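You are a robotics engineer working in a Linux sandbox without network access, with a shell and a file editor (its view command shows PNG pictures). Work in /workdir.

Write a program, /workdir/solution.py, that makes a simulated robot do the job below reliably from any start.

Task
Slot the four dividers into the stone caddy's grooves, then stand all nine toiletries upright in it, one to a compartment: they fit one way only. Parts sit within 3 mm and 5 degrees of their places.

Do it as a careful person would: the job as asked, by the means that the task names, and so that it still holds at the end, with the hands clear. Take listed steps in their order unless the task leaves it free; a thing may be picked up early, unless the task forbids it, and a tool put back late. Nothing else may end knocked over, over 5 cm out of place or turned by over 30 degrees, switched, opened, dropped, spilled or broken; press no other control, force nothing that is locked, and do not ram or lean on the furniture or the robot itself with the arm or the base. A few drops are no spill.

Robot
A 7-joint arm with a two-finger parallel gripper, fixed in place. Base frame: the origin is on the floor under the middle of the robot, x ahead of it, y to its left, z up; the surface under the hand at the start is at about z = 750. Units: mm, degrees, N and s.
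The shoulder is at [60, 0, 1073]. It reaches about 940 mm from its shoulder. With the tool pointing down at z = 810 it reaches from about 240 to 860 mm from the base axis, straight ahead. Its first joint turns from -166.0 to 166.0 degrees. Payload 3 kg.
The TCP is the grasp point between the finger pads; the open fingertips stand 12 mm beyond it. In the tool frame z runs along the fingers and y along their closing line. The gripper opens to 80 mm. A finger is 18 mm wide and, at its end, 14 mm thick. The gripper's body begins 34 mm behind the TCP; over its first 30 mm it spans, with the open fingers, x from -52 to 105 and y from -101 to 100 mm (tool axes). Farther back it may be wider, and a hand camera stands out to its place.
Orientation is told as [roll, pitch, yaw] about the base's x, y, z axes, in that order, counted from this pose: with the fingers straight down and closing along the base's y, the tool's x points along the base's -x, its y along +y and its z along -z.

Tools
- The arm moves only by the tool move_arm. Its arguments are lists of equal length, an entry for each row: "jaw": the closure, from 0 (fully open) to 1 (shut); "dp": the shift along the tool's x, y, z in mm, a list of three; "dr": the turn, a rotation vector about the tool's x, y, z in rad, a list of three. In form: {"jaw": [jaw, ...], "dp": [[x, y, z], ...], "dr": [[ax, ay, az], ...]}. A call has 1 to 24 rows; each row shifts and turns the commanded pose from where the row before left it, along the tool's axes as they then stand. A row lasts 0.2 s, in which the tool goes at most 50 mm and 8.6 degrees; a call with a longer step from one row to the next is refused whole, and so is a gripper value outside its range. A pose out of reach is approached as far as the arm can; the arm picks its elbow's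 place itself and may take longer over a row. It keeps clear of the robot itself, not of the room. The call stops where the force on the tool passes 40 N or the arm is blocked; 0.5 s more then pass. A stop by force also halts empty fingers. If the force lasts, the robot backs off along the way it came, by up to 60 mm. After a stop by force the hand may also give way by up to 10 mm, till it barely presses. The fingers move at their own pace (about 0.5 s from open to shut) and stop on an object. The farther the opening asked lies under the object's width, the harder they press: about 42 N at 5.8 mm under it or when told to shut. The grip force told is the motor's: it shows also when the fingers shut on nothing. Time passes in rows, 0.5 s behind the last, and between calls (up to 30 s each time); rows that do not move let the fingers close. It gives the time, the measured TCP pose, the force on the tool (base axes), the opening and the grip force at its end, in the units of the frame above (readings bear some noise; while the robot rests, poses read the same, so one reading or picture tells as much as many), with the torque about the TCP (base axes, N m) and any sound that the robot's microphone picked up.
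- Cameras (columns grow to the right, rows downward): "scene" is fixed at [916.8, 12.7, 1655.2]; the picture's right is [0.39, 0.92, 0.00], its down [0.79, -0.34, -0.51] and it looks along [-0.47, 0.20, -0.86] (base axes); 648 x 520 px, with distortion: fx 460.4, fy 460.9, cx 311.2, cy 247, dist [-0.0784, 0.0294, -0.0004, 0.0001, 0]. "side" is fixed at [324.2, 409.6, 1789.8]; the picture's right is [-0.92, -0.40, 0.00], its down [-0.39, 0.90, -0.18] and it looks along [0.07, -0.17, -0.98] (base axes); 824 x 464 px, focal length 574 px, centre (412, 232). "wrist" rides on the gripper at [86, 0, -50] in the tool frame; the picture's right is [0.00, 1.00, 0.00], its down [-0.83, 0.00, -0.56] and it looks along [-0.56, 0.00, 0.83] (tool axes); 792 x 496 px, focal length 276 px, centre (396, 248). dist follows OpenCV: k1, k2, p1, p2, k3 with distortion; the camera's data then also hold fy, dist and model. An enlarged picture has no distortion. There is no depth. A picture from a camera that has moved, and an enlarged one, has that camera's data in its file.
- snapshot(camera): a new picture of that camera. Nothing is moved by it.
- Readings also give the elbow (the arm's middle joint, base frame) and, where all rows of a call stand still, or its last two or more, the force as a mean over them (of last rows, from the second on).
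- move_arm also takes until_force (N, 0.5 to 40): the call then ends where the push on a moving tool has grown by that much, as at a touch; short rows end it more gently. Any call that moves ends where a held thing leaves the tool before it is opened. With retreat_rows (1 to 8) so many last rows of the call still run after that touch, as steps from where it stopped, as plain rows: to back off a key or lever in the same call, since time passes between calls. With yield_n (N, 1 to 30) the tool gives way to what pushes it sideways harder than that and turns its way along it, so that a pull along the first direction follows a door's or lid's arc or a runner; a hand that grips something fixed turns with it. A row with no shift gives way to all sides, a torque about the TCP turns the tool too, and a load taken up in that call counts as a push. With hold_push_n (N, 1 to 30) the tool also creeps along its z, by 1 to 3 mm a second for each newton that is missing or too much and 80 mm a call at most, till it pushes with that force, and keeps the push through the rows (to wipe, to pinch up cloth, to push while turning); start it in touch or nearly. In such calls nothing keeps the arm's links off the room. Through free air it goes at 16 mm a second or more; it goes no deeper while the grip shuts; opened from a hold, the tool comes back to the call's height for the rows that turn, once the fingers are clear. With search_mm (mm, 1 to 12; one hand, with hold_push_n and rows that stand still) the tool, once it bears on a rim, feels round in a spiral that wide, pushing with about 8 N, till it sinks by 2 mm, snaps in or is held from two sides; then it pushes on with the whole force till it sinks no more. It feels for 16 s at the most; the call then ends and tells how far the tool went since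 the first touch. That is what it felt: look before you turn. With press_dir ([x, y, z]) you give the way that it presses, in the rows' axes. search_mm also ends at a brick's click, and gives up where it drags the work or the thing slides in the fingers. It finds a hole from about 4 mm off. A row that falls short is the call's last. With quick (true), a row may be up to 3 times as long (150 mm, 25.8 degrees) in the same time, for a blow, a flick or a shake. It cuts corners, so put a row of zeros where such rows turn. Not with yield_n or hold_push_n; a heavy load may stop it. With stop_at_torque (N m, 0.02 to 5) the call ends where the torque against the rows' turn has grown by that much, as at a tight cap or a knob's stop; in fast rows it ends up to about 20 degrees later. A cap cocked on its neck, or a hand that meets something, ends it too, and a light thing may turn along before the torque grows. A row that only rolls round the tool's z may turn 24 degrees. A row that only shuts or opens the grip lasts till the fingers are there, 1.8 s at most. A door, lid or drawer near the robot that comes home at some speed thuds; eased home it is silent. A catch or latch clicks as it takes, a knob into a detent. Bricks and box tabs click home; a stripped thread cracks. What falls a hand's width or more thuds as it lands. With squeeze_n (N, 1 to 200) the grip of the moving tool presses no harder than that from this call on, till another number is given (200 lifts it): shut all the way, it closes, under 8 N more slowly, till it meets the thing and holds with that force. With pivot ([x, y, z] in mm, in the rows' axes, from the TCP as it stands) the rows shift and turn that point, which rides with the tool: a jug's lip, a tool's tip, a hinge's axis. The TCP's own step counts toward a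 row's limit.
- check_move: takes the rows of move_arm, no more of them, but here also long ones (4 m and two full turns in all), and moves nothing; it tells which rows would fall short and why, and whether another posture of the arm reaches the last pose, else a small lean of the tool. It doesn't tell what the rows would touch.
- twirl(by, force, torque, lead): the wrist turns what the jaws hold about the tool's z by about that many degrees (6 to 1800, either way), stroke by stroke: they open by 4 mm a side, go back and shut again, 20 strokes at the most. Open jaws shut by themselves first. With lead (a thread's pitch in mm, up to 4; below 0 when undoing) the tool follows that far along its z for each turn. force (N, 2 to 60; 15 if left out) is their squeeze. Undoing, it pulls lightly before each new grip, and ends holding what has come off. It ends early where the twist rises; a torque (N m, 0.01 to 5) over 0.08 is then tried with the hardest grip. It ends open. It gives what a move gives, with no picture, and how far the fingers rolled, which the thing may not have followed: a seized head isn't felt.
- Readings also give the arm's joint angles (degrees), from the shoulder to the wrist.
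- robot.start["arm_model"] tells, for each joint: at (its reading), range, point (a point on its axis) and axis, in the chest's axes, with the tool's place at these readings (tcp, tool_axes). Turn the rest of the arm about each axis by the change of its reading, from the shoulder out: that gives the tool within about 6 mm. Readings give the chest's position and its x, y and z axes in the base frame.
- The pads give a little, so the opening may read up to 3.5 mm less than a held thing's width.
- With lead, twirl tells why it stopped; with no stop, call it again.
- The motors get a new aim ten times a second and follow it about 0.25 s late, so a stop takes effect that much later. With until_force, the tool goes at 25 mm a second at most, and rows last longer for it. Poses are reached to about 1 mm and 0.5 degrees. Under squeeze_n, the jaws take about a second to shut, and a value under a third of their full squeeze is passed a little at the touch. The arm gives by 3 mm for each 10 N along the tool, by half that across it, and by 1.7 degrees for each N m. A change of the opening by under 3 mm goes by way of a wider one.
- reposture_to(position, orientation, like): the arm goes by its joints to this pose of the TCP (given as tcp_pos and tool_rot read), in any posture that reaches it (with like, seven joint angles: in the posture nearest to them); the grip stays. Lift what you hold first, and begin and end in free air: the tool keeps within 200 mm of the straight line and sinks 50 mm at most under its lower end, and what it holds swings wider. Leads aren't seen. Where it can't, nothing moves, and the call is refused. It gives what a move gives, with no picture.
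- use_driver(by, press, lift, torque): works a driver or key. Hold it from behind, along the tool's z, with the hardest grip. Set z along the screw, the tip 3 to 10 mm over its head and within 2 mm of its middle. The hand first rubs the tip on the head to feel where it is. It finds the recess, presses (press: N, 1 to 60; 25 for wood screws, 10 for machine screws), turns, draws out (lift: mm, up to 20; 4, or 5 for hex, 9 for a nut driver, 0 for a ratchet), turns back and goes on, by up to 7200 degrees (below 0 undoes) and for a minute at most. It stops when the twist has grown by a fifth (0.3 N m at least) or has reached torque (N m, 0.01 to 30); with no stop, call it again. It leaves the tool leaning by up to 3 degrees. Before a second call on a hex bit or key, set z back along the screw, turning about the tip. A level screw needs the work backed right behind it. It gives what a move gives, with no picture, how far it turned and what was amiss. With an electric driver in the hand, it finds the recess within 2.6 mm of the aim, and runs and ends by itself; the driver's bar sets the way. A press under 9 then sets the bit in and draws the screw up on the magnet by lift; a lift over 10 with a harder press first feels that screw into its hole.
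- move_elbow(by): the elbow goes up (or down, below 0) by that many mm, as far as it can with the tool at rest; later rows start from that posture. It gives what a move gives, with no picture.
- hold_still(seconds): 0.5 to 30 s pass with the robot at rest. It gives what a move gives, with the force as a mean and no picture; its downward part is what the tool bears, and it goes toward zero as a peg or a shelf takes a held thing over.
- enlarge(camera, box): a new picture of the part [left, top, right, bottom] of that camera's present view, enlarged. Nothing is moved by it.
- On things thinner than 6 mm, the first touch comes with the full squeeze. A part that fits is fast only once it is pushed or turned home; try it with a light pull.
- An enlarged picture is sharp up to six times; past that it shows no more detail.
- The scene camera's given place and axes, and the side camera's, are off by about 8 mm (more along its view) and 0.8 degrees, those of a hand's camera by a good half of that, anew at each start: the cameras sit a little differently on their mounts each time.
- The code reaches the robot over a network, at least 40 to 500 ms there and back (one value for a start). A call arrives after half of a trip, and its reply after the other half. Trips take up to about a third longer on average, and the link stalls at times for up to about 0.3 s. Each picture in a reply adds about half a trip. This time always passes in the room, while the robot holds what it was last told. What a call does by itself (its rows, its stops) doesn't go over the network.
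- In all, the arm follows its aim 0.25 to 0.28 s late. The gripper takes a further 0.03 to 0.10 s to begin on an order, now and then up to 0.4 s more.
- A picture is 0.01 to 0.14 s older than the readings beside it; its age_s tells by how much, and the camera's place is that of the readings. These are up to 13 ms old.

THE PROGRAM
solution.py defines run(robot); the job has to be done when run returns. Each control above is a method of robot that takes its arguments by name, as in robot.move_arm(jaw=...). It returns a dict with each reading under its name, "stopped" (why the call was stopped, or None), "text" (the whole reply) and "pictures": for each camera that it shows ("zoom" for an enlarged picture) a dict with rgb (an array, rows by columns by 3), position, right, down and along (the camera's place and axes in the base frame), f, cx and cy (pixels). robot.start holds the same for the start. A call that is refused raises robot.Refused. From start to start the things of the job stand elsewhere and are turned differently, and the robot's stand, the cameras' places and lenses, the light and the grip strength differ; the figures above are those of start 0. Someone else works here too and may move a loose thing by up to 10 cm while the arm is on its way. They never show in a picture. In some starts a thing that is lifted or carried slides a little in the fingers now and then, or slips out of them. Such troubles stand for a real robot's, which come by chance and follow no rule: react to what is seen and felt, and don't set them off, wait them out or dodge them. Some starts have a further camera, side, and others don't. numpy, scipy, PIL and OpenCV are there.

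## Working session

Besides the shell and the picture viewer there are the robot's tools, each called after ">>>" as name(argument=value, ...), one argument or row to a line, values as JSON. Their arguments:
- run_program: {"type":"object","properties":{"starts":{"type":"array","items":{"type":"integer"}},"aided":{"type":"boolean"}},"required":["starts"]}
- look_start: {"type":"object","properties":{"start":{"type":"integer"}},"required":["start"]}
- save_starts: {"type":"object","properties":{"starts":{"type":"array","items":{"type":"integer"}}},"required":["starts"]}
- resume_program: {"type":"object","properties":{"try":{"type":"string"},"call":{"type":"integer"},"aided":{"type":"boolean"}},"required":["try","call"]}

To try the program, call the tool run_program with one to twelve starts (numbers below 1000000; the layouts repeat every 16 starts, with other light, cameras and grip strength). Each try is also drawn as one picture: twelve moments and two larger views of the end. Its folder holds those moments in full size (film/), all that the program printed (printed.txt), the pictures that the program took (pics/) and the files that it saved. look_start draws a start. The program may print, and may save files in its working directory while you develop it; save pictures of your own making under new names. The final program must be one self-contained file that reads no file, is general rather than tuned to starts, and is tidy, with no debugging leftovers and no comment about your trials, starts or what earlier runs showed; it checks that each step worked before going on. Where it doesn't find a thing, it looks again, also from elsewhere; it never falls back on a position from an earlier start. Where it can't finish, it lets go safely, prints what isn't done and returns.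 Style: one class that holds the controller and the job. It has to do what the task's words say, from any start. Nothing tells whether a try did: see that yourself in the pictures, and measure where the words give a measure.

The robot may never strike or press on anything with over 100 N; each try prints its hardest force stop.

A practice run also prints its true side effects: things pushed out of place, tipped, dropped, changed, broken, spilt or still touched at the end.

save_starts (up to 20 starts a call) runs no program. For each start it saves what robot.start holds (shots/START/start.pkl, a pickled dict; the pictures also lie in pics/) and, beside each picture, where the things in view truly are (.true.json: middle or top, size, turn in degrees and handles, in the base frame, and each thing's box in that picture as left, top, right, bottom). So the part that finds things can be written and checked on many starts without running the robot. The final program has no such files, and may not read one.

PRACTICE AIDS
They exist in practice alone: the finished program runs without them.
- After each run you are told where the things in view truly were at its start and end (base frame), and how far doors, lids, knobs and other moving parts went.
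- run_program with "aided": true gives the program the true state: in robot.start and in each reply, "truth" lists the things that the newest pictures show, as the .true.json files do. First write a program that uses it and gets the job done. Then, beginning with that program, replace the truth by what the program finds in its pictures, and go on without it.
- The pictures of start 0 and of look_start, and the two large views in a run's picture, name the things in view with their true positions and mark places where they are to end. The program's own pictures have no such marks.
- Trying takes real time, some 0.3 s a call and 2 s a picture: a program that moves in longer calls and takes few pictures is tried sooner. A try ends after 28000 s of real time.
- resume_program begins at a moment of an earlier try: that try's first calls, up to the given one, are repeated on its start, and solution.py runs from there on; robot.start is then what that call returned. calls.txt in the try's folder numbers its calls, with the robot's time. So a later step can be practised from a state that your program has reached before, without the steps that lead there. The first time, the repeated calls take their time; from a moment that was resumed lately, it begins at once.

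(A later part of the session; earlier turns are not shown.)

```bash
cd /workdir && ls && wc -l src/*.py && cat build.sh && cat src/c_see.py
```

```text
base.py
build.sh
calib.pkl
data
dev_tail.py
ds.py
ed.py
exp1.py
f.sh
harvest.py
main.py
mkcl.py
mkho.py
mkov.py
mont.py
pics
rec.py
runs
shapefit.py
shots
show.py
sol_007.py
sol_008.py
solution.py
src
src_v1
src_v2
src_v3
start0
syn.sh
t_a.py
t_arm.py
t_b.py
t_dbg.py
t_drop.py
t_h2.py
t_h3.py
t_hold.py
t_lab.py
t_plan.py
t_prop.py
t_see.py
t_see2.py
t_slide.py
t_stat.py
tab.py
v
vis0.py
   331 src/a_geom.py
   310 src/b_vision.py
   602 src/c_see.py
   565 src/d_plan.py
   209 src/e_job.py
  2017 total
#!/bin/bash
# ./build.sh final | ./build.sh ["dict(divider=.3,toiletry=.3,seed=1)"]
cd /workdir; cat src/[a-z]_*.py > main.py
if [ "$1" = final ]; then cp main.py solution.py; else cat main.py dev_tail.py > solution.py; echo "CFG = ${1:-{\}}" >> solution.py; fi

class CaddyJob:
    """The robot's controller, its picture of the table, and the job."""

    def __init__(self, robot):
        self.robot = robot
        self.take_reply(robot.start)    # sets the tool's pose, the opening, force and torque
        self.aim, self.jaw = self.tool, 0.0     # as commanded
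        self.trim = np.zeros(3)         # what the arm lacks of its aim, as learnt in short steps
        self.shoulder = (np.array(robot.start["chest position"], float)
                         + robot.start["arm_model"]["point"][0])
        self.mount = np.eye(4)          # the wrist camera's true pose, from its told pose
        self.stone = np.ones(3)         # the colour of the caddy's rim in that camera
        self.caddy = None
        self.dividers, self.toiletries = make_dividers(), make_toiletries()
        self.things = self.dividers + self.toiletries
        self.racks = []                 # points on the racks that the dividers were found in
        self.held = None                # the thing in the fingers
        self.hold = None                # its pose in the tool's frame
        self.sighting = None            # how it was last seen there

    # ------------------------------------------------------------ looking

    def picture(self, points=None):
        """A picture from the wrist, enlarged round the points if any are given."""
        if points is None:
            view = make_view(self.robot.snapshot(camera="wrist")["pictures"]["wrist"])
        else:
            wide = make_view(self.robot.start["pictures"]["wrist"])
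            wide.camera = self.tool @ WRIST_CAMERA @ self.mount
            pixels = project(wide, points)
            middle = np.clip((pixels.min(0) + pixels.max(0)) / 2, 50, wide.size - 50)
            half = wide.size * np.clip(((np.ptp(pixels, axis=0) + 40) / wide.size).max(), 0.2, 1) / 2
            corner = np.clip(middle - half, 0, wide.size - 2 * half)
            box = [int(value) for value in (*corner, *(corner + 2 * half))]
            view = make_view(self.robot.enlarge(camera="wrist", box=box)["pictures"]["zoom"])
        self.tool = view.told @ inv(WRIST_CAMERA)
        view.hand = [(self.tool, part) for part in fingers(self.width) + PALM[:1]]
        return self.calibrated(view)

    def calibrated(self, view):
        view.camera, view.stone, view.maps = view.told @ self.mount, self.stone, {}
        return view

    def look_from(self, eye, target, heading, points=None):
        """Picture the target from the eye's place, or as near to it as the arm gets."""
        yaw = bearing(target - self.shoulder) + heading
        ahead = apply(turn("z", -yaw), target - eye)
        tilt = np.clip(25 - np.degrees(np.arctan2(ahead[0], -ahead[2])), -25, 22)
        tool = placed(turn("z", yaw) @ turn("y", tilt) @ DOWN, WRIST_CAMERA[:3, 3], eye)
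        self.travel(self.within_reach(tool, EASY_SPAN - 10))
        return self.picture(points)

    def look_round(self, target, points):
        """Close pictures of the points round a target, from four sides."""
        facing = bearing(target - self.shoulder)
        return [self.look_from(target + apply(turn("z", facing + heading), (-back, 0, height)),
                               target, heading, points)
                for heading, back, height in ((-85, 140, 200), (0, -70, 250), (0, 140, 200),
                                              (85, 140, 200))]

    def overview(self, forward=-160.0, height=400.0, sweep=(0, -230, 230)):
        """Pictures that cover the board and the table round it."""
        self.set_opening(FULL_OPENING)
        views = []
        for x in sweep:
            eye = apply(self.caddy, (x, forward, height))
            target = apply(self.caddy, (x, forward + 70, 0))
            heading = bearing(self.caddy[:3, 1]) - bearing(target - self.shoulder)
            views.append(self.look_from(eye, target, wrapped(heading)))
        return views

    def fit_caddy(self, view, guess, radius):
        """The caddy as one view shows it within `radius` of a guess: pose, support, matches."""
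        rims = [rim_edges(outer) for outer in (False, True)]
        grey = cv2.GaussianBlur(np.log(view.rgb.mean(2) + 10), (0, 0),
                                0.7 * pixels_per_mm(view, guess[:3, 3]))
        slope = np.hypot(*np.gradient(grey))
        slope = np.minimum(slope, np.percentile(slope, 97))
        slope = cv2.GaussianBlur(slope, (0, 0), pixels_per_mm(view, guess[:3, 3]))
        corners = np.vstack([rim[0] for rim in rims])[::4]
        grid = np.arange(-radius, radius + 1, 2.0)
        offsets, nearer = lattice(grid, grid, [0]), unit((view.camera - guess)[:3, 3])

        def search(pose):
            fit = sample(slope, project(view, apply(pose, corners) + offsets[:, None])).mean(1)
            return fit.max(), shift(offsets[fit.argmax()]) @ pose

        def matcher(pose, reach):
            matches = []
            for points, directions in rims if reach > 1 else rims[:1]:
                points, eye = apply(pose, points), view.camera[:3, 3]
                normals = unit(np.cross(directions @ pose[:3, :3].T, points - eye))
                clear = ~screened(eye, points, view.hand, 3.0)
                pixels = max(2, round(reach * pixels_per_mm(view, pose[:3, 3])))
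                matches.append(match_edges(view, points[clear], normals[clear], pixels))
            return matches

        fits = []
        for distance in range(-24, 25, 8):
            pose = max((search(shift(distance * nearer) @ guess @ turn("z", yaw))
                        for yaw in np.linspace(-radius / 5, radius / 5, 7)), key=by_merit)[1]
            fits.append(fit_pose(matcher, pose, apply(pose, (0, 0, RIM)), np.eye(3),
                                 (9, 9, 9, 1, 1, 5), (4, 3, 2, 1, 0.6)))
        return max(fits, key=lambda fit: fit[1])

    def calibrate(self, sightings):
        """Solve for the caddy's pose and the camera's mount from (pose, matches) of many views."""
        guess, drift = self.caddy, np.zeros(10)
        prior = np.diag(np.array([6, 6, 8, 0.6, 0.6, 0.6, 50, 50, 50, 10.0]) ** -2)
        for scale in (50, 20, 5, 2, 1, 0.7, 0.7, 0.7):
            rows = []
            for pose, match in sightings:
                camera = self.calibrated(match.view).camera
                points = apply(self.caddy @ inv(pose), match.points)
                miss, gradient = misses(match, points)
                swing = np.radians(np.cross(points - camera[:3, 3], gradient))
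                twist = np.radians(np.cross(points - self.caddy[:3, 3], gradient))
                rows.append(np.c_[miss, -gradient @ camera[:3, :3], -swing @ camera[:3, :3],
                                  gradient, twist[:, 2]])
            rows = np.vstack(rows)
            drift += robust_step(rows[:, 0], rows[:, 1:], scale, drift, prior)
            self.mount = shift(drift[:3]) @ spin(drift[3:6])
            self.caddy = shift(drift[6:9]) @ guess @ turn("z", drift[9])
        return np.median(np.abs(rows[:, 0]))

    def find_caddy(self):
        """Locate the caddy, and calibrate the wrist camera on it.  Tells if that worked."""
        views = [make_view(picture) for picture in self.robot.start["pictures"].values()]
        for attempt in range(6):
            self.mount, self.caddy = np.eye(4), board_guesses(views)[attempt % 3]
            views.append(self.overview(sweep=(0,))[0])
            if self.study_caddy(views[-1]):
                return True
        return False

    def study_caddy(self, wide):
        pose, support, matches = max(
            (self.fit_caddy(wide, self.caddy @ turn("z", yaw), 40) for yaw in (0, 180)),
            key=lambda fit: fit[1])
        if support < 0.7:
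            return False
        self.caddy = (shift(*pose[:2, 3], TABLE_Z + BOARD_THICKNESS)
                      @ turn("z", bearing(pose[:3, 0])))
        sightings = [(pose, matches[0])]
        rim = apply(self.caddy, rim_edges(True)[0])
        target = apply(self.caddy, (0, 0, RIM))
        facing = bearing(target - self.shoulder)
        for heading, back, height in ((-80, 130, 190), (-75, 10, 250), (0, 150, 170),
                                      (0, 20, 240), (80, 130, 190), (85, 10, 250)):
            eye = target + apply(turn("z", facing + heading), (-back, 0, height))
            view = self.look_from(eye, target, heading, rim)
            pose, support, matches = self.fit_caddy(view, self.caddy, 20)
            if support > 0.78:
                sightings.append((pose, matches[0]))
        if len(sightings) < 5 or self.calibrate(sightings) > 0.6:
            return False
        band = apply(self.caddy, rim_edges(True)[0] * (0.96, 0.96, 1))
        self.stone = np.median(sample(wide.rgb, project(self.calibrated(wide), band)), 0)
        return True

    def ground(self, points):
        """The height of the table, the board or the caddy's floor under each point."""
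        local = apply(inv(self.caddy), points)[..., :2]
        on_board = (np.abs(local - BOARD_MIDDLE) < BOARD_HALF).all(-1)
        in_caddy = (np.abs(local) < OUTER_HALF).all(-1)
        return self.caddy[2, 3] + np.where(in_caddy, FLOOR, np.where(on_board, 0, -BOARD_THICKNESS))

    def screens(self, view, thing):
        """What may hide a thing in a view, as (pose, solid)."""
        return (view.hand + [(self.caddy, wall) for wall in CADDY_WALLS]
                + [(other.pose, part) for other in self.things
                   if other is not thing and other.pose is not None for part in other.parts])

    def fit_thing(self, thing, pose, views, spread, reaches, frame=None):
        """Fit a thing's outline: (merit from 0 to 1, pose).

        `spread` is in the base's axes, or about the given frame.
        """
        screens = [self.screens(view, thing) for view in views]

        def matcher(pose, reach):
            matches = []
            for view, around in zip(views, screens):
                scale = pixels_per_mm(view, pose[:3, 3])
                for part, points, normals in visible_outlines(view, thing, pose,
                                                              max(1.0, 3 / scale), around):
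                    if len(points):
                        matches.append(match_edges(view, points, normals,
                                                   max(2, round(reach * scale)), part.colour))
            return matches

        if frame is None:
            frame = shift(apply(pose, thing.parts[0].mid))
        pose, support, _ = fit_pose(matcher, pose, frame[:3, 3], frame[:3, :3], spread, reaches)
        agreement = self.agreement(thing, [pose], views)[0].item()
        return support * np.sqrt(agreement) * self.plausible(thing, pose), pose

    def plausible(self, thing, pose):
        """From 0 to 1: a thing can't be sunk into the ground or be off the table."""
        points = apply(pose, thing.skin)
        middle = apply(inv(self.caddy) @ pose, thing.middle)[:2]
        on_table = (middle > SEARCH_AREA[0]).all() and (middle < SEARCH_AREA[1]).all()
        return on_table * ramp(np.percentile(self.ground(points) - points[:, 2], 95), 10, 4)

    def agreement(self, thing, poses, views, offsets=np.zeros((1, 3)), careful=True):
        """How well the views show the thing, from 0 to 1, for each pose (rows) and offset.

        Also returns the length of outline in sight.  If `careful`, other things may hide it.
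        """
        total, count = np.zeros((2, len(poses), len(offsets)))
        for view in views:
            around = self.screens(view, thing) if careful else []
            for row, pose in enumerate(poses):
                for part, points, normals in visible_outlines(view, thing, pose, 5.0, around):
                    if len(points):
                        marks, seen = outline_marks(view, part, points + offsets[:, None], normals)
                        weight = 1.0 if part is thing.parts[0] else 0.6
                        total[row] += weight * marks.sum(1)
                        count[row] += weight * seen.sum(1)
        return total / (count + 3), 5.0 * count

    def best_fit(self, thing, poses, views, offsets, spread, frame=None, count=3):
        """Try the poses with each of the offsets, and refine the best: (merit, pose)."""
        marks = self.agreement(thing, poses, views, offsets, careful=False)[0]
        return max((self.fit_thing(thing, shift(offsets[marks[row].argmax()]) @ poses[row], views,
                                   spread, (5, 4, 3, 2, 1), frame)
                    for row in np.argsort(-marks.max(1))[:count]), key=by_merit)

    def colour_map(self, thing, views, heights, step):
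        """Columns of the given heights over the ground: their middles, a map of how well all views
        show the thing's colour there, and which of them are in the work area."""
        axes = [np.arange(low - 40, high + 40, step) for low, high in SEARCH_AREA.T]
        local = lattice(*axes, [0])
        within = ((local[:, :2] > SEARCH_AREA[0]) & (local[:, :2] < SEARCH_AREA[1])).all(1)
        cells = apply(self.caddy, local)
        cells[:, 2] = self.ground(cells)
        columns = cells + np.reshape(heights, (-1, 1, 1)) * UP
        total, count = np.zeros((2, len(cells)), np.float32)
        for view in views:
            pixels = project(view, columns)
            others = [screen for screen in self.screens(view, thing) if screen[0] is not self.caddy]
            seen = sample(uncovered(view, others), pixels)
            total += (seen * sample(body_likeness(view, thing.parts[0].colour), pixels)).mean(0)
            count += seen.mean(0)
        colour = ((total / np.maximum(count, 1.5)) ** 2).reshape(len(axes[0]), -1)
        return columns.mean(0), colour, within & (gaps(KEEP_OUT, local) > 8)

    def likely_poses(self, thing, views):
        """Sets of poses, standing and then lying, at blobs of a toiletry's colour and size."""
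        body, step = thing.parts[0], 4.0
        rests = [(np.eye(4), 10 if thing.round else 180)]
        rests += [(turn("x", 90) @ turn("z", roll), 360 if len(thing.parts) > 1 else 180)
                  for roll in ((0,) if thing.round else (0, 90))]
        disc = cv2.getStructuringElement(cv2.MORPH_ELLIPSE, [int(3.2 * norm(body.half[:2]) / step) | 1] * 2)
< truncated lines 316-385 >
... round."""
        offsets = lattice(np.arange(-24, 25, 2.0), (-3, 0, 3), [0]) @ guess[:3, :3].T
        fits = []
        for thing in self.missing_dividers():
            pose = self.best_fit(thing, [guess], close, offsets, (4, 4, 1, 1, 1, 3))[1]
            merit, pose = self.fit_thing(thing, pose, close + views, (3, 3, 2, 2, 2, 2), (2, 1))
            if merit > CONFIRMED:
                fits.append((thing, pose))
        thing = self.read_notches(fits, close)
        if thing is not None and len(self.racks) < len(self.dividers) and not self.seated(thing):
            rack = placed(guess, (0, 0, 0), (*thing.pose[:2, 3], guess[2, 3]))
            self.racks.append(apply(rack, RACK_SKIN))
        return thing is not None

    def read_notches(self, fits, views):
        """Of (divider, pose) fits, adopt the one and the way round that the notches bear out."""
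        readings = sorted(((max(notch_marks(view, thing, way) for view in views), thing, way)
                           for thing, pose in fits
                           for way in [pose] + [flipped(thing, pose, axis) for axis in "xyz"]),
                          key=by_merit, reverse=True)
        if not readings or readings[0][0] < readings[1][0] + 0.2:
            return None
        _, thing, pose = readings[0]
        thing.pose, thing.way_known = pose, True
        return thing

    def swarm(self, thing, views, spots, scatter):
        """Distinct poses in any attitude near the spots that fit a thing's colours, best first."""
        chance, clues = np.random.default_rng(0), []
        for part in thing.parts:
            points = np.vstack([chance.permutation(part.core)[:12], chance.permutation(skin(part))])
            points = points[:48 if part is thing.parts[0] else 20]
            clues.append((part.colour, points - np.sign(points - part.mid) * 0.7 - thing.middle))
        maps = []
        for view in views:
            screens = self.screens(view, thing)
            layers = {}
            for colour, _ in clues:
                unexplained = uncovered(view, [one for one in screens if one[1].colour == colour])
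                worth = body_likeness(view, colour) * unexplained + 1.5 * (likeness(view, colour) - 1)
                layers[colour] = cv2.GaussianBlur(worth.astype(np.float32), (0, 0), 1.5)
            maps.append((view, depth_map(view, screens), layers))

        def score(turns, places):
            total = np.zeros(len(places))
            for colour, points in clues:
                points = points @ turns.transpose(0, 2, 1) + places[:, None]
                ever = np.zeros(points.shape[:2], bool)
                for view, depths, layers in maps:
                    pixels = project(view, points)
                    ahead = (points - view.camera[:3, 3]) @ view.camera[:3, 2]
                    seen = in_frame(view, pixels) & (ahead < sample(depths, pixels) + 2)
                    total += (seen * sample(layers[colour], pixels)).sum(1) / len(views)
                    ever |= seen
                sunk = ramp(self.ground(points) - points[..., 2], 1, 6)
                total -= (0.3 * ~ever + 2 * sunk).sum(1)
            return total

        distinct = []
        for pose in breed(score, spots, scatter):
            pose = pose @ shift(-thing.middle)
            shape = KDTree(apply(pose, thing.skin))
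            if all(shape.query(apply(other, thing.skin[::3]))[0].max() > 7 for other in distinct):
                distinct.append(pose)
        return distinct

    def seek(self, thing, views):
        """Search for a thing that may lie anyhow: in the views, and then from close by."""
        maps = [self.colour_map(thing, views, height, 5.0) for height in (4, 25, 55)]
        cells = np.vstack([cells for cells, _, _ in maps])
        blobs = np.hstack([(blob - cv2.blur(blob, (25, 25))).ravel() * within
                           for _, blob, within in maps])
        guesses = self.swarm(thing, views, cells[np.argsort(-blobs)[:250]], 8)[:12]
        fits = [self.fit_thing(thing, pose, views, (5, 5, 5, 8, 8, 8), (5, 3, 2)) for pose in guesses]
        if not thing.notches:
            fits.append(self.find_toiletry(thing, views))
        visited = []
        for merit, guess in sorted(fits, key=by_merit, reverse=True):
            if merit < HINTED or len(visited) == 3:
                break
            middle = apply(guess, thing.middle)
            if all(norm(middle - spot) > 40 for spot in visited):
                visited.append(middle)
                if self.study_closely(thing, guess):
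                    return

    def study_closely(self, thing, guess):
        """Find a thing's pose near a rough guess, from pictures all round it."""
        middle = apply(guess, thing.middle)
        margin = lattice((-18, 18), (-18, 18), (-10, 10))
        views = self.look_round(middle, np.vstack(apply(guess, thing.skin) + margin[:, None]))
        guesses = [guess] + self.swarm(thing, views, middle[None], 12)[:10]
        merit, pose = max((self.fit_thing(thing, pose, views, (5, 5, 5, 8, 8, 8), (5, 4, 3, 2, 1))
                           for pose in guesses), key=by_merit)
        if merit < CONFIRMED:
            return False
        pose = self.fit_resting(thing, pose, views)[1]
        if thing.notches:
            if self.read_notches([(thing, pose)], views) is None:
                thing.pose, thing.way_known = pose, False
        else:
            self.adopt(thing, pose)
        return True

    def adopt(self, thing, pose):
        """Take a toiletry's pose.  One without a cap is taken to stand on its foot only if it
        can't have turned over."""
        if len(thing.parts) == 1 and pose[2, 2] < 0:
            pose = flipped(thing, pose, "x")
        tumbled = thing.lost_at is not None and (
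            thing.lost_at[2, 2] < 0.9 or norm((pose - thing.lost_at)[:2, 3]) > 40)
        thing.pose = pose
        thing.way_known = len(thing.parts) > 1 or (pose[2, 2] > 0.8 and not tumbled)

    def study_label(self, thing):
        """Tell the top of a carton or jar from its foot: their print is off the middle."""
        middle = apply(thing.pose, thing.parts[0].mid)
        facing = bearing(middle - self.shoulder)
        area, height = 0, 0
        for heading, side in ((0, 1), (0, -1), (-80, 1), (-80, -1), (80, 1), (80, -1)):
            eye = middle + apply(turn("z", facing + heading), (side * 140, 0, 200))
            view = self.look_from(eye, middle, heading, apply(thing.pose, thing.skin))
            area, height = max((area, height), print_on(view, thing, self.screens(view, thing)))
            if area > 250:
                break
        if area > 50:
            if (height > thing.height / 2) == thing.round:
                thing.pose = flipped(thing, thing.pose, "x")
            thing.way_known = True

    def levelled(self, thing, pose):
        """The pose made to rest flat on the ground, or None if it isn't near to that."""
        up = pose[2, :3]
        if thing.round and abs(up[2]) < 0.7:
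            face = unit(up * (1, 1, 0))
        else:
            face = np.sign(up) * (np.abs(up) == np.abs(up).max())
        middle, lean = apply(pose, thing.parts[0].mid), angle_between(face, up)
        level = spin(unit(np.cross(pose[:3, :3] @ face, UP)) * lean) @ pose
        level = placed(level, thing.parts[0].mid, middle)
        gap = apply(level, thing.skin)[:, 2].min() - self.ground(middle)
        return raised(level, -gap) if lean < 3.5 and abs(gap) < 4 else None

    def fit_resting(self, thing, pose, views):
        """Refine the pose of a thing at rest, flat on the ground if it is so: (merit, pose)."""
        level = self.levelled(thing, pose)
        if level is None:
            return self.fit_thing(thing, pose, views, (1.5, 1.5, 1, 1, 1, 1.5), (3, 2, 1))
        return self.fit_thing(thing, level, views, (2.5, 2.5, 0.1, 0.05, 0.05, 3), (3, 2, 1))

    def refit(self, thing, views, radius):
        """Seek a thing at its pose, or else within `radius` of it: (merit, pose)."""
        near = self.fit_resting(thing, thing.pose, views)
        merit, pose = self.best_fit(thing, [thing.pose], views, square(radius), (4, 4, 2, 2, 2, 5))
        return self.fit_resting(thing, pose, views) if merit > near[0] + 0.15 else near

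    def in_sight(self, thing, views):
        """The share of a thing's outline that the best of the views shows."""
        whole = 4 * np.sort(thing.parts[0].half)[1:].sum()
        return max(self.agreement(thing, [thing.pose], [view])[1].item() for view in views) / whole

    def missing(self):
        return [thing for thing in self.things if thing.pose is None]

    def survey(self):
        """Look over the table: confirm the loose things that are known, and seek the others."""
        views = []
        for forward, height in ((-160, 400), (20, 380), (-90, 270)):
            views += self.overview(forward, height)
            for thing in self.things:
                if (thing.pose is not None and not self.seated(thing)
                        and self.in_sight(thing, views) > 0.3):
                    merit, pose = self.refit(thing, views, 6)
                    thing.pose = pose if merit > CONFIRMED else None
            for thing in reversed(self.missing()):
                if thing.lost_at is None and not thing.notches:
                    merit, pose = self.find_toiletry(thing, views)
                    if merit > FOUND:
                        self.adopt(thing, pose)
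            if self.missing_dividers():
                self.find_dividers(views)
            for thing in self.missing():
                if thing.lost_at is not None or len(views) > 3:
                    self.seek(thing, views)
            if not self.missing():
                return

    def review(self, thing):
        """Look again at a thing from above it.  Tells if it and its neighbours are as thought."""
        views, was = [self.picture()], apply(thing.pose, thing.middle)
        if self.in_sight(thing, views) > 0.15:
            merit, pose = self.refit(thing, views, 12)
            thing.pose = pose if merit > CONFIRMED else None
        for other in self.toiletries:
            if (other is not thing and other.pose is not None and not other.doubted
                    and norm(other.pose[:3, 3] - was) < 280 and not self.seated(other)
                    and self.in_sight(other, views) > 0.5
                    and self.refit(other, views, 3)[0] < CONFIRMED):
                other.pose, other.doubted = None, True
                return False
        return thing.pose is not None and norm(apply(thing.pose, thing.middle) - was) < 4

    def still_there(self, thing):
        views = [self.picture()]
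        return (self.in_sight(thing, views) < 0.15
                or self.fit_thing(thing, thing.pose, views, (1,) * 6, (3, 2, 1))[0] > 0.7 * CONFIRMED)

    def fit_hold(self, hold, views, spread):
        """Fit the held thing in the tool's frame: (merit, hold)."""
        merit, pose = self.fit_thing(self.held, self.tool @ hold, views, spread, (3, 2, 1, 0.6),
                                     self.tool)
        return merit, inv(self.tool) @ pose

    def search_hold(self, view):
        """Seek the held thing wherever it may have slid and swung to: its likeliest hold."""
        thing, downward = self.held, self.tool[2, :3] * (-1, 0, -1)
        holds = np.array([shift(slide) @ turn("y", pitch) @ self.hold
                          for slide in lattice((-15, 0, 15), [0], (-15, 0, 15))
                          for pitch in range(-100, 101, 4)])
        slides = square(7.5, 2.5)[:, [0, 2, 1]]
        marks, lengths = self.agreement(thing, self.tool @ holds, [view],
                                        slides @ self.tool[:3, :3].T, careful=False)
        marks *= ramp(lengths, 0, 100)
        guesses = [shift(slides[marks[row].argmax()]) @ holds[row]
                   for row in np.argsort(-marks.max(1))[:20]]
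        guesses += [shift(slide * downward) @ turn("y", pitch) @ self.hold
                    for slide in range(0, 21, 4) for pitch in range(-12, 13, 4)]

        def rating(fit):
            length = self.agreement(thing, [self.tool @ fit[1]], [view])[1].item()
            swing = abs(turn_of(fit[1] @ inv(self.hold))[1])
            return fit[0] * ramp(length, -60, 100) - 0.05 * ramp(swing, 0, 20)

        return max((self.fit_hold(guess, [view], (3, 0.2, 3, 0.1, 3, 0.1)) for guess in guesses),
                   key=rating)[1]

    def note_hold(self, planned, resting):
        """Measure how a thing sits in the fingers that have just closed on it.  Tells if that is
        about as planned.

        The pads square it up across them; the rest follows from where it rests.
        """
        thing, self.hold = self.held, planned
        views = [self.picture(apply(self.tool @ planned, thing.skin))]
        if resting:
            error = inv(self.tool) @ thing.pose @ inv(planned)
            self.hold = shift(error[:3, 3] * (1, 0, 1)) @ turn("y", turn_of(error)[1]) @ planned
            level = shift(self.tool[:3, 3]) @ pointing_down(self.tool[:3, 1])
            merit, pose = self.fit_thing(thing, self.tool @ self.hold, views,
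                                         (1.5, 0.1, 0.1, 0.05, 0.05, 0.05), (3, 2, 1, 0.6), level)
            if merit > CONFIRMED:
                self.hold = inv(self.tool) @ pose
        merit, seen = self.fit_hold(self.hold, views, IN_HAND)
        self.sighting = Record(merit=merit, seen=seen if merit > CONFIRMED else self.hold)
        thing.pose = self.tool @ self.hold
        return merit > HINTED or not resting or self.in_sight(thing, views) < 0.25

    def check_hold(self, margin=0.18):
        """See whether the held thing has slid or swung since it was last seen, and allow for it
        if that fits better by the margin.  Tells if the thing could be made out.

        A slight shift is taken relative to the last sighting, so that the fit's own bias cancels.
        """
        last = self.sighting
        views = [self.picture(apply(self.tool @ self.hold, self.held.skin))]
        unmoved = max(self.fit_hold(hold, views, UNMOVED)[0] for hold in (last.seen, self.hold))
        if unmoved > max(last.merit, FOUND) - margin / 2:
            return True
        merit, seen = self.fit_hold(last.seen, views, IN_HAND)
        hold, found = seen @ inv(last.seen) @ self.hold, self.search_hold(self.picture())
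        views = [self.picture(apply(self.tool @ found, self.held.skin))]
        better, found = self.fit_hold(found, views, IN_HAND)
        if better > merit + 0.05:
            merit, seen, hold = better, found, found
        if merit > max(unmoved + margin, CONFIRMED):
            self.hold, self.sighting = hold, Record(merit=merit, seen=seen)
        self.held.pose = self.tool @ self.hold
        return max(merit, unmoved) > max(0.55 * last.merit, 0.7 * CONFIRMED)
```

```bash
cd /workdir && sed -n 213,290p src/c_see.py; cat src/e_job.py
```

```text
            around = self.screens(view, thing) if careful else []
            for row, pose in enumerate(poses):
                for part, points, normals in visible_outlines(view, thing, pose, 5.0, around):
                    if len(points):
                        marks, seen = outline_marks(view, part, points + offsets[:, None], normals)
                        weight = 1.0 if part is thing.parts[0] else 0.6
                        total[row] += weight * marks.sum(1)
                        count[row] += weight * seen.sum(1)
        return total / (count + 3), 5.0 * count

    def best_fit(self, thing, poses, views, offsets, spread, frame=None, count=3):
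        """Try the poses with each of the offsets, and refine the best: (merit, pose)."""
        marks = self.agreement(thing, poses, views, offsets, careful=False)[0]
        return max((self.fit_thing(thing, shift(offsets[marks[row].argmax()]) @ poses[row], views,
                                   spread, (5, 4, 3, 2, 1), frame)
                    for row in np.argsort(-marks.max(1))[:count]), key=by_merit)

    def colour_map(self, thing, views, heights, step):
        """Columns of the given heights over the ground: their middles, a map of how well all views
        show the thing's colour there, and which of them are in the work area."""
        axes = [np.arange(low - 40, high + 40, step) for low, high in SEARCH_AREA.T]
        local = lattice(*axes, [0])
        within = ((local[:, :2] > SEARCH_AREA[0]) & (local[:, :2] < SEARCH_AREA[1])).all(1)
        cells = apply(self.caddy, local)
        cells[:, 2] = self.ground(cells)
        columns = cells + np.reshape(heights, (-1, 1, 1)) * UP
        total, count = np.zeros((2, len(cells)), np.float32)
        for view in views:
            pixels = project(view, columns)
            others = [screen for screen in self.screens(view, thing) if screen[0] is not self.caddy]
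            seen = sample(uncovered(view, others), pixels)
            total += (seen * sample(body_likeness(view, thing.parts[0].colour), pixels)).mean(0)
            count += seen.mean(0)
        colour = ((total / np.maximum(count, 1.5)) ** 2).reshape(len(axes[0]), -1)
        return columns.mean(0), colour, within & (gaps(KEEP_OUT, local) > 8)

    def likely_poses(self, thing, views):
        """Sets of poses, standing and then lying, at blobs of a toiletry's colour and size."""
        body, step = thing.parts[0], 4.0
        rests = [(np.eye(4), 10 if thing.round else 180)]
        rests += [(turn("x", 90) @ turn("z", roll), 360 if len(thing.parts) > 1 else 180)
                  for roll in ((0,) if thing.round else (0, 90))]
        disc = cv2.getStructuringElement(cv2.MORPH_ELLIPSE, [int(3.2 * norm(body.half[:2]) / step) | 1] * 2)
        maps = []
        for rest, _ in rests:
            heights = np.abs(rest[2, :3]) @ body.half * np.array([0.1, 1, 1.9])
            cells, blobs, within = self.colour_map(thing, views, heights, step)
            blobs = cv2.GaussianBlur(cv2.morphologyEx(blobs, cv2.MORPH_TOPHAT, disc), (0, 0),
                                     0.6 * body.half[:2].mean() / step)
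            maps.append((cells, blobs.ravel() * within))
        for _ in range(5):
            for (rest, turns), (cells, merit) in zip(rests, maps):
                spot = cells[merit.argmax()]
                if merit.max() > 0.04:
                    yield [placed(turn("z", yaw) @ rest, body.mid, spot)
                           for yaw in range(0, turns, 10)]
                merit[norm(cells[:, :2] - spot[:2], axis=1) < 30] = 0

    def find_toiletry(self, thing, views):
        """The best fit of a toiletry that stands or lies on the ground: (merit, pose)."""
        best = (0.0, None)
        for count, poses in enumerate(self.likely_poses(thing, views)):
            best = max(best, self.best_fit(thing, poses, views, square(18), (8, 8, 4, 4, 4, 15)),
                       key=by_merit)
            if best[0] > (0.8 if count < 2 else 0.68):
                break
        return best

    def wooden_strips(self, thing, views):
        """Poses of upright dividers under strips of wood of about their length."""
        step = 2.0
        cells, wood, within = self.colour_map(thing, views, DIVIDER_HEIGHT - 1, step)
        local = lattice(np.arange(-56, 57) * step, np.arange(-56, 57) * step, [0])
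        merit, way = np.zeros((2, *wood.shape), np.float32)
        for yaw in np.arange(0, 180, 2.0):
            along, across = np.abs(apply(turn("z", -yaw), local)[:, :2].T)
            inside = (along < 68) & (across < 2)
            beside = (along < 68) & (np.abs(across - 12) < 2)

    # ------------------------------------------------------------ handling

    def pick_up(self, move):
        """Take hold of a thing.  Returns False if a last look shows that something has changed."""
        thing = move.thing
        self.set_opening(FULL_OPENING)
        self.travel(thing.pose @ move.approach)
        if not self.review(thing):
            return False
        tool = thing.pose @ move.approach
        way_out = -pointing_down(tool[:3, 1])[:3, 2]
        clear = shift(way_out * (((apply(thing.pose, thing.skin) - tool[:3, 3]) @ way_out).max() + 20))
        self.set_opening(move.opening)
        self.follow([raised(clear @ tool, max(self.aim[2, 3] - (clear @ tool)[2, 3], 0))])
        if not (self.follow([clear @ tool], 15, until_force=6) and self.still_there(thing)
                and self.follow([shift(6 * way_out) @ tool], 15, until_force=6)):
            raise RuntimeError(f"the {thing.name} isn't clear to take where it was seen")
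        self.trim, idle = np.zeros(3), None
        for distance in (4.2, 2.8, 1.4, 0):
            self.creep(shift(distance * way_out) @ tool)
            idle = self.wrench if idle is None else idle
            if (self.wrench - idle)[2] > 2:
                break
        self.set_opening(0)
        square_on = np.allclose(move.approach @ move.hold, np.eye(4), atol=0.01)
        if self.width < DIVIDER_THICKNESS / 2 or square_on and abs(self.width - move.width + 1) > 3:
            thing.pose, thing.lost_at = None, thing.pose
            raise RuntimeError(f"the fingers didn't close on the {thing.name}")
        self.held = thing
        if not self.note_hold(move.hold, square_on):
            self.held, thing.pose, thing.lost_at = None, None, thing.pose
            raise RuntimeError(f"the {thing.name} doesn't sit in the fingers as it should")
        return True

    def lower(self, target):
        """Lower the held thing in short steps, giving way where it rubs, and stepping aside where
        it catches.  Tells if it has come to stand."""
        thing, aside = self.held, np.zeros(3)
        entry = RIM - FLOOR if self.ground(apply(target, thing.middle)) > self.caddy[2, 3] else 0

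        def tool_at(height):
            return shift(aside + height * UP) @ target @ inv(self.hold)

        self.follow([tool_at(max(self.aim[2, 3] - tool_at(0)[2, 3], entry + 13))])
        if not self.follow([tool_at(entry + 12)], 10, until_force=6):
            return False
        self.trim, idle, hops = np.zeros(3), [], 0
        for height in (entry + 9.5, entry + 7, entry + 4.5):
            self.creep(tool_at(height))
            idle.append(self.wrench)
        while hops < 9:
            height -= 3 if 4.5 < height < entry - 5 else 1.4
            self.creep(tool_at(height))
            force, torque = np.split(self.wrench - np.median(idle, 0), 2)
            sideways, points = force * (1, 1, 0), apply(thing.pose, thing.skin)
            foot = np.r_[points[:, :2].mean(0), points[:, 2].min()]
            tipping = np.cross(UP, torque - np.cross(foot - self.tool[:3, 3], force) / 1000)
            self.trim += 0.15 * sideways
            aside += 0.08 * sideways * (norm(sideways) > 0.8)
            left = thing.pose[2, 3] - target[2, 3]
            if force[2] < 2.2 + 0.3 * hops + 0.8 * norm(sideways) and norm(tipping) < 0.15:
                if height < -9:
                    return not entry and self.touch_down()
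                continue
            centred = not thing.round or norm((thing.pose - target)[:2, 3]) < 1.6
            if not entry or (left < 2.5 and centred) or (left < 9 and hops > 3):
                return True
            hops += 1
            if left > 2.5:
                aside -= 0.7 * unit(tipping) * ramp(norm(tipping), 0.02, 0.07)
            if left > entry - 4 and hops > 2:
                aside += apply(turn("z", 137 * hops), (0.35 * hops, 0, 0))
            height = left + 2.5
            self.creep(tool_at(height))
        return False

    def set_down(self, move):
        """Carry the held thing to its target and let go of it there."""
        thing, failures = self.held, 0
        for _ in range(6):
            self.travel(move.target @ inv(self.hold))
            seen = self.check_hold(0.08 if failures else 0.18)
            slide = self.hold @ inv(move.hold)
            swing = norm(turn_of(slide))
            if norm(slide[:3, 3]) > 4 or swing > 4 or (move.exact and not seen):
                move = self.plan(thing, self.present_grip(move.exact and seen and swing < 8))
                if move is None or move.blockers:
                    raise RuntimeError(f"the {thing.name} has shifted too far in the fingers")
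            elif self.lower(move.target):
                self.let_go(move.target)
                return
            elif (failures := failures + 1) == 2:
                break
        raise RuntimeError(f"the {thing.name} doesn't go into its place")

    def let_go(self, target):
        """Open the fingers a little, rise, and see where the thing has come to rest."""
        thing, self.held = self.held, None
        thing.pose = target
        cost = self.crowding(self.tool, self.width + 2 * RELEASE_SLACK, self.obstacles(thing))[0]
        self.set_opening(self.width + 0.7 + RELEASE_SLACK * (2 if cost < 4 else 1))
        self.rise()
        self.set_opening(FULL_OPENING)
        merit, thing.pose = self.refit(thing, [self.picture(apply(target, thing.skin))], 3)
        if merit < CONFIRMED or any(self.levelled(thing, pose) is None for pose in (target, thing.pose)):
            thing.pose, thing.lost_at = None, target
            self.study_closely(thing, target)
        for other in self.things:
            other.doubted = False

    def drag(self, thing):
        """Press on a thing with the shut fingers and draw it out of a tight place.  Tells if there
        was a way to."""
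        drag = self.best_drag(thing) if len(thing.strokes) < 8 else None
        if drag is None:
            return False
        thing.strokes.append(drag.stroke)
        self.travel(drag.tool)
        if self.review(thing):
            self.set_opening(2)
            thing.pose, thing.lost_at = None, shift(drag.stroke) @ thing.pose
            if self.follow([raised(drag.tool, 6)], 15, until_force=6):
                self.follow([raised(drag.tool, -4)], 1, until_force=1.5)
                self.follow([shift(drag.stroke) @ self.aim], 3, hold_push_n=4)
            self.aim = self.tool
            self.rise()
            self.set_opening(FULL_OPENING)
            self.study_closely(thing, thing.lost_at)
        return True

    def put_aside(self):
        """Put what is held down at a spare spot."""
        self.rise()
        self.check_hold()
        move = self.plan(self.held, self.present_grip(False))
        if move is not None and not move.blockers:
            self.set_down(move)

    def touch_down(self):
        """Sink slowly till the held thing or the hand meets something.  Tells if they did."""
        return not self.follow([raised(self.aim, TABLE_Z - self.aim[2, 3])], 2.5, until_force=3)

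    def put_down_here(self):
        self.touch_down()
        self.let_go(self.held.pose)

    def withdraw(self):
        self.set_opening(max(self.width + RELEASE_SLACK, FULL_OPENING * (1 - self.jaw)))
        self.rise()

    def recover(self):
        """After a setback: put down what is held, and get the hand clear."""
        for remedy in (self.put_aside, self.put_down_here, self.withdraw, self.withdraw):
            try:
                if (self.held is None) == (remedy == self.withdraw):
                    remedy()
            except Exception as setback:
                print(f"Setback: {setback}.")

    # ------------------------------------------------------------ the job

    def advance(self, thing):
        """Make one move toward putting a thing in its place.  Tells if there was one to make."""
        if not thing.way_known and thing.notches:
            self.study_closely(thing, thing.pose)
        elif not thing.way_known and self.levelled(thing, thing.pose) is not None:
            self.study_label(thing)
        move = self.next_move(thing)
        if move is None:
            return self.drag(thing)
        if self.pick_up(move):
            self.set_down(move)
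        return True

    def put_away(self, thing):
        """Work on a thing till it is seen in its place.  Tells if it got there."""
        unsure, lost = False, 0
        for _ in range(24):
            if self.reply["time"] > TIME_ALLOWED:
                break
            try:
                if unsure or len(self.missing()) > lost:
                    self.survey()
                    unsure, lost = False, len(self.missing())
                if thing.pose is None or self.seated(thing) or not self.advance(thing):
                    break
            except Exception as setback:
                print(f"Setback: {setback}.")
                self.recover()
                unsure = True
        return self.seated(thing)

    def run(self):
        if not self.find_caddy():
            print("Not done: the caddy wasn't found.")
            return
        for _ in range(3):
            if all(self.put_away(thing) for thing in self.dividers):
                for thing in self.toiletries:
                    self.put_away(thing)
            if all(self.seated(thing) for thing in self.things):
                print("Done: four dividers and nine toiletries are in the caddy.")
                return
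        print("Not in the caddy:", ", ".join(t.name for t in self.things if not self.seated(t)))


def run(robot):
    CaddyJob(robot).run()
```

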